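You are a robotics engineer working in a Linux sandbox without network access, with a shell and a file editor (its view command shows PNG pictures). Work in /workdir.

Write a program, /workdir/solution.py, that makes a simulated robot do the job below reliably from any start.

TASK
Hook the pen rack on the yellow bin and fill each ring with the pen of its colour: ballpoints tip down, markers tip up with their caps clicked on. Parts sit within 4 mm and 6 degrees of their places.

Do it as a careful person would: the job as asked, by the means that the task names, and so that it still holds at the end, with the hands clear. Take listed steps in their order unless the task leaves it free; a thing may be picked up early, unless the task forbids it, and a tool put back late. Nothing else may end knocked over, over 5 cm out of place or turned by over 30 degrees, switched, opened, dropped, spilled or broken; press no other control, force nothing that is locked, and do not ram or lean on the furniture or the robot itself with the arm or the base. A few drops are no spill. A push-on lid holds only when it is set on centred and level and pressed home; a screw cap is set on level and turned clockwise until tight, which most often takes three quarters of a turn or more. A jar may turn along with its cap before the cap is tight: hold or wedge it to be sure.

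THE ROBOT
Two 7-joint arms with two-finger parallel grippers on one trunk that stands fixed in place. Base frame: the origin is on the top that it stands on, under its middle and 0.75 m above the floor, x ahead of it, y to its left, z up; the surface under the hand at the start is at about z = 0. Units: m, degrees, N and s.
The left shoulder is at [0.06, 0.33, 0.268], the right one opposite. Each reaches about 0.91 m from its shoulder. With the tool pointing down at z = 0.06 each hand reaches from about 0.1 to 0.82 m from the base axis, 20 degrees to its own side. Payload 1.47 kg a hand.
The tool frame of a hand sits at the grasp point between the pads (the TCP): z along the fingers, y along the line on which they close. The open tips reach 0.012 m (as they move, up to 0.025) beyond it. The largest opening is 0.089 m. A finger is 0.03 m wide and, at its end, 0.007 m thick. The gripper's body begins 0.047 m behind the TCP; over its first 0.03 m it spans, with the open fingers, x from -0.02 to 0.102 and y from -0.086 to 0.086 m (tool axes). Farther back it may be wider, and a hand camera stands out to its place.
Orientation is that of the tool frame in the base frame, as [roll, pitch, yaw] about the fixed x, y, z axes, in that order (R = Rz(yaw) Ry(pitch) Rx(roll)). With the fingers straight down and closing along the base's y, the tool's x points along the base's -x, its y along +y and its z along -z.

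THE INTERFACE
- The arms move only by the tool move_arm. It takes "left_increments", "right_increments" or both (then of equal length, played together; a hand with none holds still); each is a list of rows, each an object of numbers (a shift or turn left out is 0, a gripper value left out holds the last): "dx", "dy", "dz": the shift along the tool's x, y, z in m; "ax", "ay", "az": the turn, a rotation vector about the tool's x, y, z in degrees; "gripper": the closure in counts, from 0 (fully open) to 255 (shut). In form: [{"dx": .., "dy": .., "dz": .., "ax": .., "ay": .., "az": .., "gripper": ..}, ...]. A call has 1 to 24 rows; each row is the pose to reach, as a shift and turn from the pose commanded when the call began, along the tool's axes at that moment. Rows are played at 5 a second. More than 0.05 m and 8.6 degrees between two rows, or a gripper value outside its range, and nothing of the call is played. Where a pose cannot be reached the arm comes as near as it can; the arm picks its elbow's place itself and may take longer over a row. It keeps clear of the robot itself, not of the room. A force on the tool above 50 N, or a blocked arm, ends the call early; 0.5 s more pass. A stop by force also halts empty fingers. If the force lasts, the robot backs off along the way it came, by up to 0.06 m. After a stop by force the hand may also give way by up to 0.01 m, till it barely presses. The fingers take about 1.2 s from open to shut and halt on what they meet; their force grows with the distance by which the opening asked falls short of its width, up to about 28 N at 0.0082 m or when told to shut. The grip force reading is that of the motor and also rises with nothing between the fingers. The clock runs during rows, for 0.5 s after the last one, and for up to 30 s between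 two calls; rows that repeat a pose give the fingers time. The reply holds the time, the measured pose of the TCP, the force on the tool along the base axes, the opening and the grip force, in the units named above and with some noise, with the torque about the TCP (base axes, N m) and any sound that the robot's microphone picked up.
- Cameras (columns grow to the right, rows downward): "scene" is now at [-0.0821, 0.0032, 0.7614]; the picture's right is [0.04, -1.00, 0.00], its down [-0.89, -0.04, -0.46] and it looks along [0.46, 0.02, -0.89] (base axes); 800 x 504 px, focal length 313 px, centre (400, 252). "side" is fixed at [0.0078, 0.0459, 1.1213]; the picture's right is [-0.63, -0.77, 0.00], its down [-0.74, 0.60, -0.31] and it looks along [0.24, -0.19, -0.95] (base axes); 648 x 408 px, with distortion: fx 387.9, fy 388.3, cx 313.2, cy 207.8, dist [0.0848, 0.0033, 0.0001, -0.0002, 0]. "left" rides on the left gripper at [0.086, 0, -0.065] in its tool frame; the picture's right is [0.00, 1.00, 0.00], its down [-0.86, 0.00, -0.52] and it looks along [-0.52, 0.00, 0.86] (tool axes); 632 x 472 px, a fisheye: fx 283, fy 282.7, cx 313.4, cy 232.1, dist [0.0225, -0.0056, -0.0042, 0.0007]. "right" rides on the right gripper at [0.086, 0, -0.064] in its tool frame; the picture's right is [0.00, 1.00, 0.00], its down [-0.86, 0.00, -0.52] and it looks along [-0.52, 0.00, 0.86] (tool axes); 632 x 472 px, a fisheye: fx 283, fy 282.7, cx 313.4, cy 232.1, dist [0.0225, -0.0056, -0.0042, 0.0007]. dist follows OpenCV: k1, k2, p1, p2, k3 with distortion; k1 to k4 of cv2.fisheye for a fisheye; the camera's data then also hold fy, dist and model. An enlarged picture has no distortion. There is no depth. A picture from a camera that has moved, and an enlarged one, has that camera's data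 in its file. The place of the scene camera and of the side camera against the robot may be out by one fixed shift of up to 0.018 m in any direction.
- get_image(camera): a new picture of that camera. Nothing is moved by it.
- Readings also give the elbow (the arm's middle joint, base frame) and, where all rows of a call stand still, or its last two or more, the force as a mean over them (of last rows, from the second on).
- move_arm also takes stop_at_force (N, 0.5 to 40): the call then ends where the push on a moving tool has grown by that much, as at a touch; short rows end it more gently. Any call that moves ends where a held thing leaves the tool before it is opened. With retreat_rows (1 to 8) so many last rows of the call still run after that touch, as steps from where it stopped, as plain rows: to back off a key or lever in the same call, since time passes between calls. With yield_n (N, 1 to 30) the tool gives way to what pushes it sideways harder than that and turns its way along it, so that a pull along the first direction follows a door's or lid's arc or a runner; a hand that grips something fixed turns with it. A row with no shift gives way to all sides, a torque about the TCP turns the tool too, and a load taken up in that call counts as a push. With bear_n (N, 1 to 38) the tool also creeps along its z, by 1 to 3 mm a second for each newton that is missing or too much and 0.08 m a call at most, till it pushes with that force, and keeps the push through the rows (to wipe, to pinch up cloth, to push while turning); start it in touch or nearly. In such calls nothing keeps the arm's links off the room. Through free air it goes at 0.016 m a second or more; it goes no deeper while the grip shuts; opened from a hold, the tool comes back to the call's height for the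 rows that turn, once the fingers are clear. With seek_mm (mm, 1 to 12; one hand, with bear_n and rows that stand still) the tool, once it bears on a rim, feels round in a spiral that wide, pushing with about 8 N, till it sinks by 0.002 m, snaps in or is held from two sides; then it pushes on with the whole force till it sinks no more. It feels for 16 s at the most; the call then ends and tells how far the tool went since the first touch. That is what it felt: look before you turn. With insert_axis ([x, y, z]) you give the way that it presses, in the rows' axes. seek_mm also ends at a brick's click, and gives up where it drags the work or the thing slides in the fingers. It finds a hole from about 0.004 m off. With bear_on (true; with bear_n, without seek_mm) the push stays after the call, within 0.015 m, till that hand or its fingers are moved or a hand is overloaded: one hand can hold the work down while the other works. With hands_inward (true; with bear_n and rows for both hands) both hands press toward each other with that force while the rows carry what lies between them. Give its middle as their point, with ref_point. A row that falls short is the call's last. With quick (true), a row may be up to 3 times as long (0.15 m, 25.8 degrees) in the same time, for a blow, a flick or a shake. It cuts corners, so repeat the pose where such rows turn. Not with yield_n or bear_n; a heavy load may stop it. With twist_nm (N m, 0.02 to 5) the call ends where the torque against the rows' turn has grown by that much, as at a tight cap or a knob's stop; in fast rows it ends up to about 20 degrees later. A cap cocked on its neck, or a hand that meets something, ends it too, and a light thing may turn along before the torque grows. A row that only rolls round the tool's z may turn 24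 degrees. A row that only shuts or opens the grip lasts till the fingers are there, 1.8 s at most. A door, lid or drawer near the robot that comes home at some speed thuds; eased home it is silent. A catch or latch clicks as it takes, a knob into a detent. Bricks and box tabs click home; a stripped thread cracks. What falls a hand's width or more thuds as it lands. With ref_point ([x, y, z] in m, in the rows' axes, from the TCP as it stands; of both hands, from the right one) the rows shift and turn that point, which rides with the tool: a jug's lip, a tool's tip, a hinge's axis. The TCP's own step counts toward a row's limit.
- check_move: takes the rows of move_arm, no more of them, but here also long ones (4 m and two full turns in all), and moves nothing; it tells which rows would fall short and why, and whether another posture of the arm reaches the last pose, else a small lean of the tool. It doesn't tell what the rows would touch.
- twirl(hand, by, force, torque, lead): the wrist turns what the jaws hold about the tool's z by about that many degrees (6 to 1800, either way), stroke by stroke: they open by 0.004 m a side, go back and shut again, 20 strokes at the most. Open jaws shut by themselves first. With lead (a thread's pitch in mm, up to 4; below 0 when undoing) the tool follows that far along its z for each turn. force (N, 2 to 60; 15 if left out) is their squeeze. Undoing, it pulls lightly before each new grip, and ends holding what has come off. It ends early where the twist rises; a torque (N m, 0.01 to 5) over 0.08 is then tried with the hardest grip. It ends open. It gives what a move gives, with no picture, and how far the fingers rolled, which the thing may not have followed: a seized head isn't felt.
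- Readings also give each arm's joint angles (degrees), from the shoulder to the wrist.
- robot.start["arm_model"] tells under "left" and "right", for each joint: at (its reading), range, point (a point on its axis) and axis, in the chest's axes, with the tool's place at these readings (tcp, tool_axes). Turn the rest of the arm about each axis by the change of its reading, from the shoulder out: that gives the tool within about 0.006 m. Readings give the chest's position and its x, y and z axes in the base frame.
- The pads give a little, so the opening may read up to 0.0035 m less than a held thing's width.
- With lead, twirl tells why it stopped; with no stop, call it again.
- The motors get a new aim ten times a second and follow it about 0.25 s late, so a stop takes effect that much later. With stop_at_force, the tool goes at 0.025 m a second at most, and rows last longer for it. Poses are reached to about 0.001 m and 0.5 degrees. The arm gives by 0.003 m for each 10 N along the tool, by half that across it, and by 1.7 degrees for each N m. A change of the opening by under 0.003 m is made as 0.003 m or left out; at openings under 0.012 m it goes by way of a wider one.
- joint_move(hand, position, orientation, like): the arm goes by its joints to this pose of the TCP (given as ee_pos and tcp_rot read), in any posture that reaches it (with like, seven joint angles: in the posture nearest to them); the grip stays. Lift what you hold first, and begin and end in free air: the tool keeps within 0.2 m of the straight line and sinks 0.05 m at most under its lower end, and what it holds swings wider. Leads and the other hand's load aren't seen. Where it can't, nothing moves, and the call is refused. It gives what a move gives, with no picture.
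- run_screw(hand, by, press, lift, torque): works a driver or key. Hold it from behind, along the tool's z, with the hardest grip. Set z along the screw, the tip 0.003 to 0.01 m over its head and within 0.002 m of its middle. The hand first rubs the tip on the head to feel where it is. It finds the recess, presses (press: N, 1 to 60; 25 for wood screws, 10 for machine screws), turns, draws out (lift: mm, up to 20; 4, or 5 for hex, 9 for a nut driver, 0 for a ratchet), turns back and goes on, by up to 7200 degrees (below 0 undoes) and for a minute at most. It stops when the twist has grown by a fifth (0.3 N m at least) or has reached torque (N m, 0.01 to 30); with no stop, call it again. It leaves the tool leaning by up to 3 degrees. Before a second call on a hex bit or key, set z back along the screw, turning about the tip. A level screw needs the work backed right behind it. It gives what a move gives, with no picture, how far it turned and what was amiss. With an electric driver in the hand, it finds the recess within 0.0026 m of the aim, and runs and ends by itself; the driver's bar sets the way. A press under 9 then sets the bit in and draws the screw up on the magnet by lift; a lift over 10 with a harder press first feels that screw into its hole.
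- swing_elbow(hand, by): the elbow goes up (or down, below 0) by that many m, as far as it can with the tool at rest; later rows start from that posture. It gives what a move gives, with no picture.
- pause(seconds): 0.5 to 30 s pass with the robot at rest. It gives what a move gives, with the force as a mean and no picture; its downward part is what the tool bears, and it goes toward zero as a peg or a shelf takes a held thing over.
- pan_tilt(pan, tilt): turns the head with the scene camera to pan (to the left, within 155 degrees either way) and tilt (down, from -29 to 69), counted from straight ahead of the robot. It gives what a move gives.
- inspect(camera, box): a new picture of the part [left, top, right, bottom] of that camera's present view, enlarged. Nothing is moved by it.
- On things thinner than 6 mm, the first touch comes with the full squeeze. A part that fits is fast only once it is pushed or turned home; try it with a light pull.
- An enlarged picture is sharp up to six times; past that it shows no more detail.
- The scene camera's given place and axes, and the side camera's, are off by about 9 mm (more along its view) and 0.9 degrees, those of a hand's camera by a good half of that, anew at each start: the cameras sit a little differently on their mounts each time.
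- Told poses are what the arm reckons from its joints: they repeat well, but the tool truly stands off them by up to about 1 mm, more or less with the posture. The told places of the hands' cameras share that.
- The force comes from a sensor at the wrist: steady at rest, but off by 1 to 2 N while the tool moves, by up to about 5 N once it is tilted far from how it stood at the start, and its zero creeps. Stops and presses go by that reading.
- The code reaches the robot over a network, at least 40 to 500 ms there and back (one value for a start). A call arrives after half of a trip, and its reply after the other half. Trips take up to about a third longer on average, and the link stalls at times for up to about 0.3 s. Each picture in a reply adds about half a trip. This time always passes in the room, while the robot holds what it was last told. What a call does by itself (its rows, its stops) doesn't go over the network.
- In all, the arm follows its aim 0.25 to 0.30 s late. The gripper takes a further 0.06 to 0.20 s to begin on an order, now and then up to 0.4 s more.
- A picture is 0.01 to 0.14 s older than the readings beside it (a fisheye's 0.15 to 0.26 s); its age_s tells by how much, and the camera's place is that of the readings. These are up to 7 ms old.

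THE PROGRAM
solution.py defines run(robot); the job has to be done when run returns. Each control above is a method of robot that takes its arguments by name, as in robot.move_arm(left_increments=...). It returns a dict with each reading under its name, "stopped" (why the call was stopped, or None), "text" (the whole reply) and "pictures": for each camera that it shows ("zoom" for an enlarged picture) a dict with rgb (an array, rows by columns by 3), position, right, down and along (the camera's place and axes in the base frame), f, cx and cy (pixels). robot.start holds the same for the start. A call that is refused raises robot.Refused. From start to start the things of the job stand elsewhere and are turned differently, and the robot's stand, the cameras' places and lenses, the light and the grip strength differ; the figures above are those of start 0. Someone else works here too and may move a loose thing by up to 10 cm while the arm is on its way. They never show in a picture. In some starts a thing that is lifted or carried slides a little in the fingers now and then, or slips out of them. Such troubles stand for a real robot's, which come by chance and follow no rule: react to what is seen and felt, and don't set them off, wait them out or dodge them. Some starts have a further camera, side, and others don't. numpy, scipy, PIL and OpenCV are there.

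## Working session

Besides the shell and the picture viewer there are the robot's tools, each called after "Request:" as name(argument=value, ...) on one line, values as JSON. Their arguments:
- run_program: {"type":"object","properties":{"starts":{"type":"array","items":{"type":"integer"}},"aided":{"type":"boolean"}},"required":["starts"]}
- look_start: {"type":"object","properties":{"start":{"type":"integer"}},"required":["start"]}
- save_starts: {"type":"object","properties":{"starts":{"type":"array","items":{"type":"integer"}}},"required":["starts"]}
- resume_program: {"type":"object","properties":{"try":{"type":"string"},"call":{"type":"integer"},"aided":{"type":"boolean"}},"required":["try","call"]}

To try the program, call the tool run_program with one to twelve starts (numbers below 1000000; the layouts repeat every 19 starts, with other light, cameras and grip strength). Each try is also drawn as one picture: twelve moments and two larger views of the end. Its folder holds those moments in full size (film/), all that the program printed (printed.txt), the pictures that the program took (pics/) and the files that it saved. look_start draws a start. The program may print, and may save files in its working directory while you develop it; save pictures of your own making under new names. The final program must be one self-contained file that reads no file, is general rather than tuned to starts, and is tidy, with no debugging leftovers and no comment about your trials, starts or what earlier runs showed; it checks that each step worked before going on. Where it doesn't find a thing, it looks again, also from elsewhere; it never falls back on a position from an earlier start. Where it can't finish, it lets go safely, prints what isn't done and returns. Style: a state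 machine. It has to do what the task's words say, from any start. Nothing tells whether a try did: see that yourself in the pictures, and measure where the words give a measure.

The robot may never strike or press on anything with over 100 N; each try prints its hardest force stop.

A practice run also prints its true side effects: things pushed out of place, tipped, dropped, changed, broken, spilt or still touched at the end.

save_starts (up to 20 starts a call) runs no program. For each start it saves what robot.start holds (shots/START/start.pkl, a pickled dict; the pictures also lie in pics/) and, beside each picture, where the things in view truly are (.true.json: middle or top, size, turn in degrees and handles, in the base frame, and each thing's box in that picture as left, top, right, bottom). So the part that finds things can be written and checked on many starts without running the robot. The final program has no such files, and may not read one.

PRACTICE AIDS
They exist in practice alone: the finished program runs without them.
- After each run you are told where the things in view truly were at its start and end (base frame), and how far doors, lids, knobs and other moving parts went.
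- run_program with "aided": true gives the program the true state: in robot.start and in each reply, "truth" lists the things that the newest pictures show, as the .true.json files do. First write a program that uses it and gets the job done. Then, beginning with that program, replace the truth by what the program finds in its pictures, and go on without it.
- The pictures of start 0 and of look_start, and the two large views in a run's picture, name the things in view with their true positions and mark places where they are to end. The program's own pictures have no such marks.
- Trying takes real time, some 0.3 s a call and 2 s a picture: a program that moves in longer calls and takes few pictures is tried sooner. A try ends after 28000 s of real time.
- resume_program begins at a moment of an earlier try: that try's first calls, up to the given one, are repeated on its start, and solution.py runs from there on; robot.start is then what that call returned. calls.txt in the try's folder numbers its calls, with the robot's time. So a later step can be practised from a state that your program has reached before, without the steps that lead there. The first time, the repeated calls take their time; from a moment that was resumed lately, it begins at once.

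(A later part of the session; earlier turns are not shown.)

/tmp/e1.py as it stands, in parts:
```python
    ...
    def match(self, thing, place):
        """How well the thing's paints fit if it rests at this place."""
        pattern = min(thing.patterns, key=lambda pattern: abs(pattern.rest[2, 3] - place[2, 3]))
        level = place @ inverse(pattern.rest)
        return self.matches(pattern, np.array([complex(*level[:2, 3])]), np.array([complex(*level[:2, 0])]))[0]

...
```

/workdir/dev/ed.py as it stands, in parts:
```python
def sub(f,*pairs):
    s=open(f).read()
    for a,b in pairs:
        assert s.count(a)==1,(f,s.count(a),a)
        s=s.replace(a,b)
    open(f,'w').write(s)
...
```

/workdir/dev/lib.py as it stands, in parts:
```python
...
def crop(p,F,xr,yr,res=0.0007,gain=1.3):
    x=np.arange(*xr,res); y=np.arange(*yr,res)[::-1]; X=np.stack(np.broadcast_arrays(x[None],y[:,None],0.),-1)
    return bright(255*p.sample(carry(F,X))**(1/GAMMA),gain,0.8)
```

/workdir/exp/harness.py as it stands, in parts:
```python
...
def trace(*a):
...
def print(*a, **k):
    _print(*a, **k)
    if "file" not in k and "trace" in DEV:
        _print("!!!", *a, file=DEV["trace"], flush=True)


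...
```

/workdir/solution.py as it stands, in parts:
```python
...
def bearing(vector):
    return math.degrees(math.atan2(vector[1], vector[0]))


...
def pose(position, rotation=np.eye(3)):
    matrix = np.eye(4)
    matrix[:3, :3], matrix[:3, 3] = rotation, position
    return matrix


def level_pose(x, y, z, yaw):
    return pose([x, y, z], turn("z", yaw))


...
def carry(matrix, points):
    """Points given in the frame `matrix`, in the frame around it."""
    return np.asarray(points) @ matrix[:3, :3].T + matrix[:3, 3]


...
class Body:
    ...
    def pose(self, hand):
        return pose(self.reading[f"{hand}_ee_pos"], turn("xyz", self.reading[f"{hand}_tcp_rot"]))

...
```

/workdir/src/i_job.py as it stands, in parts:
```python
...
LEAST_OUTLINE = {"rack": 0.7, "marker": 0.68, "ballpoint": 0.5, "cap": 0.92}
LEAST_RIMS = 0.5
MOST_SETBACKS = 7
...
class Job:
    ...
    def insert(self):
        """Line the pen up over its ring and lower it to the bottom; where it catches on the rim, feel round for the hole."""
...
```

```bash
cd /workdir; cat > /tmp/a5.py <<'EOF'
import glob,re,os,numpy as np,collections
S=collections.defaultdict(list)
for d in sorted(glob.glob('runs/04[2-9]*')):
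    if not os.path.exists(d+'/trace.txt'): continue
    recs=[]
    for l in open(d+'/trace.txt'):
        p=l.split()
        if not p: continue
        if p[0]=='---':
            name=p[5]+(' cap' if len(p)>6 and p[6]=='cap' else ''); rests=[]
            if p[4] in('lift','drag','nudge') and recs and recs[-1]['name']==name:
                for r in recs:
                    if r['name']==name and np.linalg.norm(r['p']-recs[-1]['p'])<15: r['true']=True
        elif p[1]=='rest':
            m=re.match(r'\s*(\d+) rest <\[(.*?)\] rv\[(.*?)\].*> \[(.*)\]',l); rests.append([max(map(float,m[4].split())),0,np.array(m[2].split(),float),m[1]])
        elif p[1]=='rims': rests[-1][1]=float(p[2])
        elif p[1]=='match' and rests:
            f,r,P,c=max(rests,key=lambda r:min(r[0],r[1])); recs.append(dict(run=d[5:],c=c,name=name,f=f,r=r,p=P,true=False))
    for r in recs: S[r['name']].append(r)
for n,rs in S.items():
    T=[r for r in rs if r['true']]; F=[r for r in rs if not r['true']]
    print(n,len(T),'rims low',[(round(r['f'],2),round(r['r'],2)) for r in sorted(T,key=lambda r:r['r'])[:5]],'outline low',[(round(r['f'],2),round(r['r'],2)) for r in sorted(T,key=lambda r:r['f'])[:3]])
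    if F: print('     false',len(F),[(round(r['f'],2),round(r['r'],2)) for r in sorted(F,key=lambda r:-min(r['f'],r['r']))[:8]])
EOF
python3 /tmp/a5.py
```

```text
rack 36 rims low [(0.93, 0.92), (0.93, 0.93), (0.94, 0.94), (0.95, 0.95), (0.96, 0.95)] outline low [(0.93, 0.92), (0.93, 0.93), (0.94, 0.94)]
     false 3 [(0.97, 0.97), (0.98, 0.97), (0.97, 0.96)]
black 39 rims low [(0.74, 0.81), (0.76, 0.81), (0.87, 0.83), (0.74, 0.83), (0.88, 0.83)] outline low [(0.74, 0.83), (0.74, 0.81), (0.76, 0.81)]
teal 40 rims low [(0.82, 0.75), (0.92, 0.78), (0.87, 0.78), (0.92, 0.81), (0.86, 0.81)] outline low [(0.82, 0.75), (0.85, 0.97), (0.86, 0.81)]
orange 39 rims low [(0.84, 0.93), (0.87, 0.93), (0.97, 0.96), (0.93, 0.96), (0.96, 0.96)] outline low [(0.78, 1.0), (0.84, 0.93), (0.85, 1.0)]
purple 35 rims low [(0.85, 0.93), (0.85, 0.93), (0.83, 0.93), (0.85, 0.93), (0.91, 0.93)] outline low [(0.8, 0.96), (0.8, 1.0), (0.82, 0.98)]
     false 7 [(0.39, 0.33), (0.33, 0.51), (0.41, 0.29), (0.36, 0.22), (0.42, 0.2), (0.19, 0.16), (0.22, 0.08)]
orange cap 38 rims low [(0.97, 0.89), (0.98, 0.89), (0.98, 0.94), (1.0, 0.94), (0.98, 0.94)] outline low [(0.97, 0.89), (0.98, 1.0), (0.98, 1.0)]
     false 3 [(0.85, 0.78), (0.8, 0.56), (0.48, 0.39)]
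purple cap 35 rims low [(0.97, 0.89), (0.97, 0.89), (0.95, 0.89), (0.97, 0.89), (0.95, 0.89)] outline low [(0.95, 0.89), (0.95, 0.89), (0.97, 1.0)]
     false 3 [(0.62, 0.94), (0.6, 0.5), (0.38, 0.5)]
red 39 rims low [(0.76, 0.6), (0.73, 0.69), (0.74, 0.69), (0.73, 0.69), (0.76, 0.69)] outline low [(0.69, 0.71), (0.69, 0.73), (0.71, 0.73)]
white 36 rims low [(0.78, 0.67), (0.75, 0.67), (0.8, 0.67), (0.8, 0.67), (0.81, 0.67)] outline low [(0.69, 0.96), (0.75, 0.67), (0.78, 0.67)]
blue 41 rims low [(0.68, 0.42), (0.67, 0.53), (0.64, 0.58), (0.69, 0.6), (0.73, 0.64)] outline low [(0.63, 0.69), (0.64, 0.58), (0.66, 0.78)]
clear 72 rims low [(0.68, 0.62), (0.61, 0.69), (0.57, 0.71), (0.62, 0.71), (0.59, 0.71)] outline low [(0.57, 0.71), (0.57, 0.73), (0.59, 0.71)]
     false 15 [(0.46, 0.44), (0.45, 0.36), (0.48, 0.27), (0.47, 0.24), (0.58, 0.24), (0.54, 0.24), (0.44, 0.22), (0.46, 0.22)]
```

```bash
cd /workdir; sed -i 's/^LEAST_RIMS = 0.5/LEAST_RIMS = 0.45/' src/i_job.py; for r in 035_start212 037_start238 028_start4 041_start329; do echo == $r; grep -B6 -A12 "left the tool" runs/$r/trace.txt | cut -c1-150 | head -24; ls runs/$r | tr '\n' ' '; done; python3 - <<'EOF'
from PIL import Image
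m=Image.new('RGB',(1280,1200))
for i,r in enumerate(['035_start212','037_start238','041_start329']):
    im=Image.open(f'/workdir/runs/{r}/film.png').convert('RGB'); m.paste(im.crop((0,600,1280,1000)),(0,400*i))
m.save('/workdir/dev/m.png')
EOF
```

```text
== 035_start212
    226 grip (kind=0 opening=0.0315 cost=0.0000) <[47.  0.  0.] rv[-23.5 -87.8  23.5] yaw90.0>
--- 226 t=316 real=505 grasp purple cap right
--- 229 t=323 real=510 lift purple cap right
--- 230 t=325 real=514 bring purple cap right
    230 deliveries [(cost=0.3653 hand=right choice=210.5086) (cost=0.3833 hand=right choice=195.5086) (cost=0.3834 hand=right choice=195.5086)]
    230 route 0.0300 1
    231 stopped stopped (right hand): the held thing left the tool; the commanded pose is now the measured one
!!! purple cap: the right arm was stopped on its way
--- 231 t=327 real=516 recover purple cap right
--- 232 t=328 real=518 relocate purple cap right
    234 rack <[378.  -27.5 114. ] rv[  0.    0.  -89.6] yaw-89.6> 0.7104 0.7826
--- 234 t=329 real=522 find purple cap right
    234 look at [ 0.4  -0.05  0.  ]
    234 route 0.0300 1
    235 swing right [-0. -0.  0.  0.  0. -0. -0.] 331.3000
--- 237 t=332 real=528 find purple cap right
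    237 look at [0.6 0.  0. ]
    237 route 0.0300 1
    238 swing right [ 1.  0. -1. -0.  1.  0. -0.] 337.2000
--
    392 deliveries [(cost=2.6701 hand=right choice=-89.5893) (cost=2.7789 hand=right choice=-89.5893) (cost=3.3555 hand=right choice=-104.5893)]
    392 route 0.0300 1
    393 swing right [ 1. -0. -1.  0.  0.  0. -0.] 548.6000
--- 393 t=549 real=834 insert blue right
calls.txt film film.png log.pkl pics printed.txt solution.py states.pkl trace.txt == 037_start238
    34 grip (kind=90 opening=0.0215 cost=0) <[ 0.  0. 35.] rv[127.3 127.3   0. ] yaw90.0>
--- 34 t=68 real=117 grasp rack right
--- 37 t=77 real=124 lift rack right
--- 38 t=79 real=127 bring rack right
    38 deliveries [(cost=0.3708 hand=right choice=0) (cost=0.3711 hand=right choice=0) (cost=0.7120 hand=right choice=0)]
    38 route 0.0300 1
    39 stopped stopped (right hand): the held thing left the tool; the commanded pose is now the measured one
!!! rack: the right arm was stopped on its way
--- 39 t=82 real=130 recover rack right
--- 41 t=85 real=134 relocate rack right
    43 bin <[ 330.1 -139.3    0. ] rv[  0.    0.  -88.7] yaw-88.7> 0.8441
--- 43 t=87 real=139 find rack right
    43 look at [ 0.35 -0.1   0.  ]
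    43 route 0.0300 1
    44 swing right [ 2. -0. -2.  0. -0. -0.  0.] 90.7000
--- 46 t=92 real=147 find rack right
    46 look at [ 0.45 -0.25  0.  ]
    46 route 0.0300 1
    47 swing right [ 2.  0. -1. -0. -0.  0.  0.] 96.2000
calls.txt film film.png log.pkl pics printed.txt solution.py states.pkl trace.txt == 028_start4
--- 52 t=108 real=122 examine rack left
    56 rest <[451.8 142.2  46. ] rv[  0.    0.  -62.3] yaw-62.3> 0.9531
    56 match 0.8724
    56 grip (kind=-90 opening=0.0215 cost=0) <[ 0.  0. 35.] rv[ 127.3 -127.3    0. ] yaw-90.0>
--- 56 t=112 real=129 grasp rack left
--- 59 t=120 real=134 lift rack left
    60 stopped stopped in row 5 (left hand): the held thing left the tool; the commanded pose is now the measured one
!!! rack: the left hand stopped 55 mm and 0 degrees short
--- 60 t=121 real=136 recover rack left
--- 62 t=124 real=139 find rack left
    62 look at [0.45 0.15 0.  ]
    63 swing left [-1.  0.  0. -0.  0. -0. -0.] 126.0000
--- 65 t=127 real=144 find rack left
--- 65 t=127 real=144 approach rack left
    65 sighting <[459.1 135.2  46. ] rv[  0.   0. -60.] yaw-60.0> 0.8644 (np.float64(12.259185769455847), 'left', 90)
    66 swing left [-12.   0.  11.  -0.   1.   0.  -1.] 132.8000
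--- 66 t=133 real=148 examine rack left
    70 rest <[461.4 134.4  46. ] rv[  0.    0.  -61.2] yaw-61.2> 0.9714
    70 match 0.8436
calls.txt film film.png log.pkl pics printed.txt solution.py states.pkl trace.txt == 041_start329
--- 298 t=476 real=638,48,225M lift orange cap right
    298 lift 0.0373 [0. 0. 0.]
--- 299 t=478 real=640,48,225M bring orange cap right
    299 deliveries [(cost=0.3501 hand=right choice=300.7832) (cost=0.3521 hand=right choice=315.7832) (cost=0.3599 hand=right choice=315.7832)]
    299 route 0.0300 1
    300 swing right [ 2.  0. -2. -0. -1.  0.  1.] 480.7000
    301 stopped stopped (right hand): the held thing left the tool; the commanded pose is now the measured one
!!! orange cap: the right arm was stopped on its way
--- 301 t=482 real=646,48,225M recover orange cap right
--- 302 t=485 real=648,48,225M relocate orange cap right
    304 rack <[378.4 -30.1 114. ] rv[  0.    0.  -89.4] yaw-89.4> 0.8509 0.8754
--- 304 t=486 real=651,49,225M find orange cap right
    304 look at [ 0.4  -0.05  0.  ]
    304 route 0.0300 1
    305 swing right [-0. -0.  0.  0. -0. -0.  0.] 487.8000
--- 307 t=489 real=657,50,225M find orange cap right
    307 look at [ 0.45 -0.2   0.  ]
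    307 route 0.0300 1
    308 swing right [ 1.  0. -1. -0. -0. -0.  0.] 492.0000
calls.txt film film.png log.pkl pics printed.txt solution.py states.pkl trace.txt 
```

View /workdir/dev/m.png

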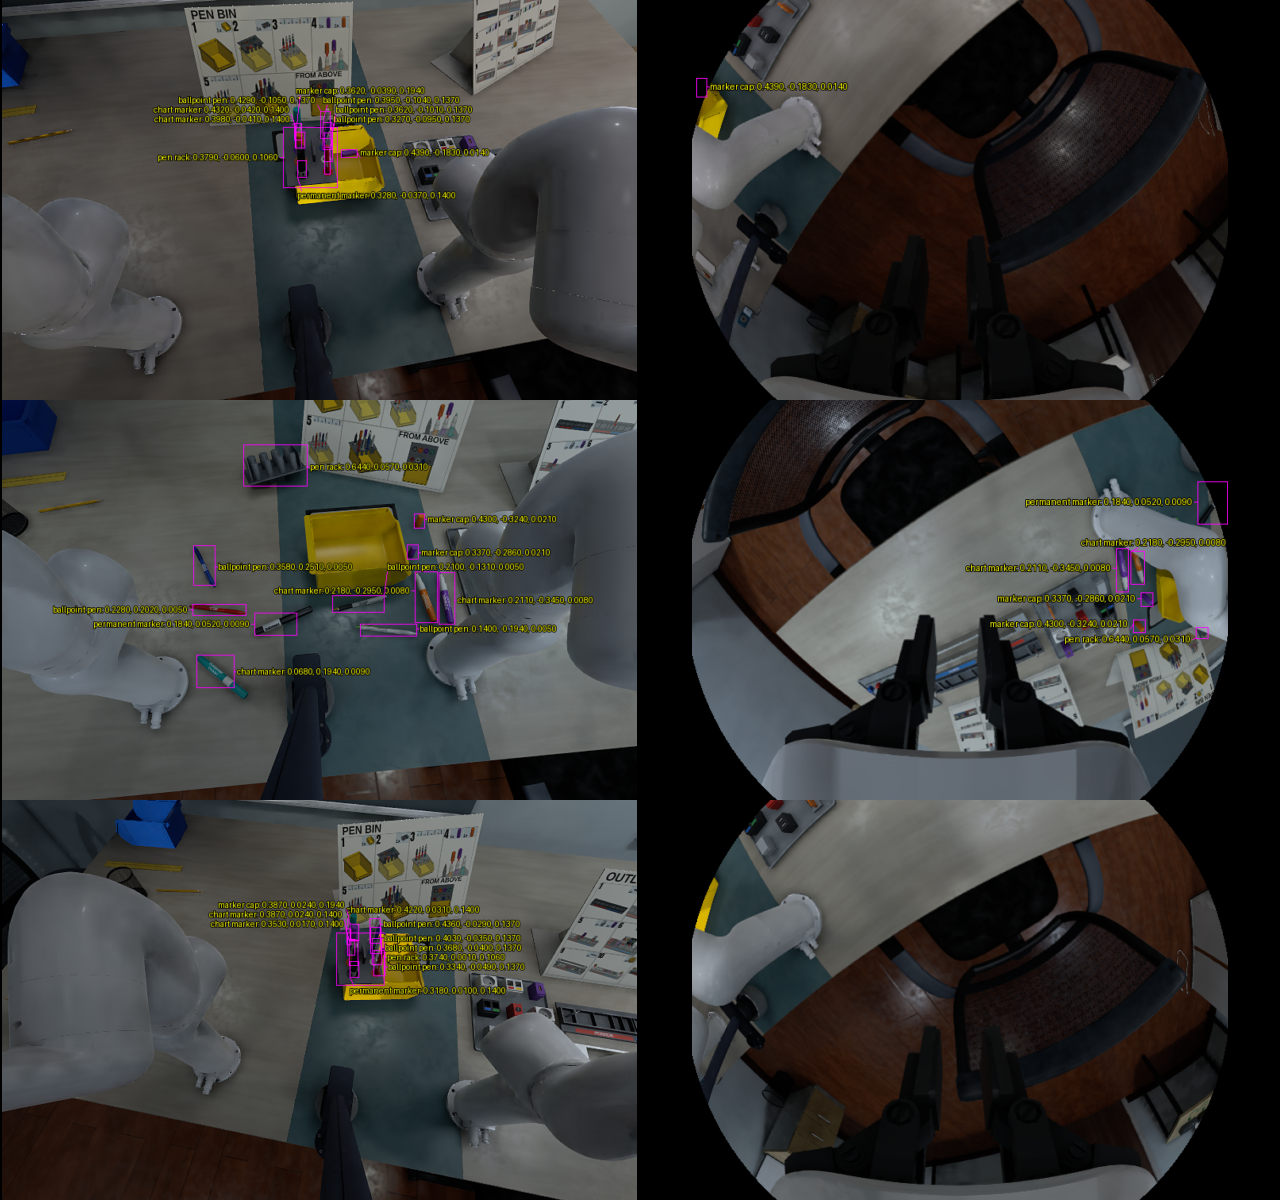

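```bash
cd /workdir; cat src/h_moves.py; python3 dev/final.py; python3 -m py_compile solution.py && echo compiled; grep -n -i "trace\|debug\|open(\|pickle\|truth\|start [0-9]\|trial\|TODO\|imwrite\|\.save" solution.py | grep -v "self.todo\|\.todo" | head; grep -n "print(" solution.py; awk 'length>160' solution.py | wc -l; python3 -m pyflakes solution.py 2>&1 | head
```

```text
# ---------------------------------------------------------------- grips, and the paths that they take

# `tool` is the tool's pose in the thing's frame, `opening` the fingers' before they shut. Grips of one `kind` hold the thing alike.
Grip = namedtuple("Grip", "kind tool opening cost")
OPEN_WIDER = 0.014
OPEN_BARELY = 0.006
TIP_GAP = 0.0006
HOVER = 0.008
CAP_SEAT = 0.102
NIB_END = 0.136
IN_RING = pose([0.035, 0, 0])
WALL_OPENING = 0.03
RAKE_OPENING = 0.02
RAKE_LENGTH = 0.045
RAKE_CORNER = pose([0.015, 0, fingertip_reach(RAKE_OPENING)])
GRIP_PLACES = {"marker": (0.081, 0.022, 0.105), "cap": (0.025,), "ballpoint": (0.067, 0.028)}
DETOURS = ("relay", "rake", "pinch")


def is_upright(place):
    return place[2, 0] > 0.7


def side_grip(thing, place, yaw, lean, roll, opening):
    """Across a thing that lies on the table, the tips just off the table. With no yaw, the camera is toward its upper end."""
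    axes = turn("x", roll) @ fingers_down(yaw, lean)
    corner = 0.015 * abs(axes[2, 0]) + (opening / 2 + 0.007) * abs(axes[2, 1])
    depth = (thing.radius - TIP_GAP - corner) / -axes[2, 2]
    return pose([place, 0, 0] + axes[:, 2] * (depth - fingertip_reach(thing.width)), axes)


def rake(thing, side, lean):
    """The fingers set down edge-on beyond a lying thing, with the wrist leaning back over it."""
    aside = thing.radius / math.tan(math.radians(45 - lean / 2)) + 0.0015
    return pose([thing.length / 2, -side * aside, TIP_GAP - thing.radius], fingers_down(90 * side, lean)) @ inverse(RAKE_CORNER)


def grips_for(thing, rest):
    """Sets of grips, the better ones first: those that may take the thing home, those that can only carry it to a
    better place, rakes that draw it out from beside something, and slanted pinches that lift it out from there."""
    opening = thing.width + OPEN_WIDER
    if thing.name == "rack":
        return [[Grip(yaw, pose([0, 0, 0.035], fingers_down(yaw)), opening, 0) for yaw in (90, -90)]]
    if is_upright(rest):
        pads = inverse(standing((0, 0, 0), 0)) @ pose([0, 0, 0.031])
        return [[Grip(lean, pads @ pose((0, 0, 0), fingers_down(yaw, lean)) @ pose([0, 0, -0.016]), opening, abs(lean) / 8)
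                 for lean in leans for yaw in range(0, 360, 15)] for leans in ((0, 12, -12), (24, -24, 36))]
    slim = thing.sort == "ballpoint"
    leans, rolls, slants = ((0, 9, 16), (0, 3, -3), (7, -7, 12, -12)) if slim else ((0, 12, 22), (0, 4, -4, 9, -9), (14, -14, 20, -20))
    places, narrow = GRIP_PLACES[thing.sort], thing.width + OPEN_BARELY
    firm = [Grip(lean, side_grip(thing, places[0], 0, lean, roll, opening), opening, (lean / leans[-1]) ** 2 * 0.6 + abs(roll) / rolls[-2] * 0.7)
            for lean in leans for roll in rolls]
    ways = list(itertools.product(places, (0, 180), (0, leans[1], -leans[1])))
    relays, pinches = ([Grip(kind, side_grip(thing, place, yaw, lean, roll, gape), gape, abs(roll) / slants[0] + abs(lean) / 20 + 10 * abs(place - places[0]))
                        for place, yaw, lean in ways for roll in angles]
                       for kind, angles, gape in (("relay", (0, *rolls[-2:]), opening), ("pinch", slants, narrow)))
    rakes = [Grip("rake", rake(thing, side, lean), RAKE_OPENING, abs(lean - 21) / 10) for side in (1, -1) for lean in (15, 18, 21, 24, 27)]
    return [firm, relays, rakes, pinches]


def pick_path(tool):
    """From the pose that looks at a thing down to the tool's pose on it."""
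    return [tool @ pose([0, 0, -back]) for back in (0.13, 0.06, 0.028, 0)]


def rake_path(tool):
    """Along the table toward the side to which the hand leans, straightening it, and up."""
    yaw = bearing(tool[:3, 0])
    drawn = pose((tool @ RAKE_CORNER)[:3, 3] + RAKE_LENGTH * heading(yaw), fingers_down(yaw, 10)) @ inverse(RAKE_CORNER)
    return [drawn, shifted(drawn, 0.08 * UP)]


def grip_path(rest, grip):
    path = pick_path(rest @ grip.tool)
    if grip.kind != "rake":
        return path
    drawn, above = rake_path(path[-1])
    return [above, *path[1:], drawn, above]


def grip_balls(grip, margin):
    """The hand as it goes in for a grip, with a margin round all but the fingers. A rake may brush what is beside it."""
    balls = gripper_balls(grip.opening)
    balls[:, 3] += np.where(balls[:, 2] < -0.03, margin, -0.003 * (grip.kind == "rake"))
    return balls


def wall_paths(place):
    """Ways down onto the bin's side walls, ahead of the rack."""
    return [pick_path(place @ pose([along, side * 0.0755, 0.11], fingers_down(0))) for along in (0.045, 0.06) for side in (1, -1)]


def hook_path(seat, held):
    """The tool's poses: over the bin's front, where the camera sees its back, over the seat, and with the rack home."""
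    return [seat @ pose(shift) @ inverse(held) for shift in ((0.12, 0, 0.075), (0.009, 0, 0.065), (0, 0, 0))]


def ring_path(pen, hole, azimuth, held):
    """The tool's poses: looking at the rack, on to above the ring, just over it, and with the pen home.
    A marker passes over the rack's tab; a ballpoint comes in low, so that the fingers can't land on a leaning neighbour."""
    height = 0.016 if pen.sort == "ballpoint" else 0.036
    stops = ((0.11, 0.04), (0.03, height + 0.002), (0, height), (0, HOVER), (0, -Rack.depth))
    return [standing(hole + out * heading(azimuth) + up * UP, azimuth) @ inverse(held) for out, up in stops]


def cap_path(marker, azimuth, held):
    """The tool's poses: looking at a standing marker, high over it, just over its nib, and with the cap home."""
    high, low, home = (standing(carry(marker, (place, 0, 0)), azimuth) @ inverse(held) for place in (0.2, 0.15, CAP_SEAT))
    return [shifted(high, high[:3, 2] * [-0.1, -0.1, 0]), high, low, home]


def way_out(tool, thing):
    """The tool's poses as the open fingers leave a thing that is home. From a ballpoint they dip at first, under its clip."""
    if tool[2, 2] < -0.7:
        return [shifted(tool, UP * up) for up in (0.03, 0.09)]
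    stops = ((0.014, -0.0015), (0.026, 0.014), (0.11, 0.06)) if thing.sort == "ballpoint" else ((0.022, 0.014), (0.11, 0.06))
    return [shifted(tool, back * heading(bearing(-tool[:3, 2])) + up * UP) for back, up in stops]


def in_pads(planned, reached, rest):
    """The thing's pose in the tool's frame once the pads have centred it and squared it up."""
    miss = inverse(planned) @ reached
    pitch = Rotation.from_matrix(miss[:3, :3]).as_rotvec(degrees=True)[1]
    return inverse(planned @ pose(miss[:3, 3] * [1, 0, 1], turn("y", pitch))) @ rest
1957 lines
compiled
1244:                print(f"{self.thing.name if self.thing else 'survey'}: {trouble}")
1598:            print(f"{self.thing.name}: not found")
1952:        print(f"Not done: {', '.join(left)}." if left else "The rack is on the bin and all pens are in it.")
1
python3.13: No module named pyflakes
```

```bash
cd /workdir; awk 'length>155{print FILENAME":"FNR": "length}' src/*.py; awk 'length>160' src/*.py; sed -n 1,16p solution.py
```

```text
src/c_body.py:237: 157
src/h_moves.py:56: 158
src/i_job.py:116: 156
src/i_job.py:315: 158
src/i_job.py:341: 156
src/i_job.py:582: 168
src/i_job.py:589: 160
src/i_job.py:626: 159
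        rests = [level_pose(*carry(place, self.things[name].middle)[:2], 0, bearing(place[:3, 1]) - 90 + yaw) @ pose(-carry(tilt, self.thing.middle) * [1, 1, 0]) @ tilt
"""Hook the pen rack on the yellow bin, stand each pen in the ring of its colour and cap the open markers."""
import copy
import itertools
import math
from collections import Counter, namedtuple

import cv2
import numpy as np
from scipy.ndimage import gaussian_filter, gaussian_filter1d
from scipy.sparse.csgraph import dijkstra
from scipy.spatial import cKDTree
from scipy.spatial.transform import Rotation

HANDS = ("left", "right")
UP = np.array([0.0, 0.0, 1.0])
```

```bash
cd /workdir; cat > /tmp/e.py <<'EOF'
import sys; sys.path.insert(0,'dev')
from ed import *
sub('src/i_job.py',
("""        rests = [level_pose(*carry(place, self.things[name].middle)[:2], 0, bearing(place[:3, 1]) - 90 + yaw) @ pose(-carry(tilt, self.thing.middle) * [1, 1, 0]) @ tilt
""","""        centred = pose(-carry(tilt, self.thing.middle) * [1, 1, 0]) @ tilt
        rests = [level_pose(*carry(place, self.things[name].middle)[:2], 0, bearing(place[:3, 1]) - 90 + yaw) @ centred
"""))
EOF
python3 /tmp/e.py; python3 dev/final.py; python3 -m py_compile solution.py && md5sum solution.py; cp solution.py /tmp/final_045.py; cp -r src /tmp/src_045
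```

```text
1958 lines
3a519eae3901abe548d5fca7d7672ab2  solution.py
```

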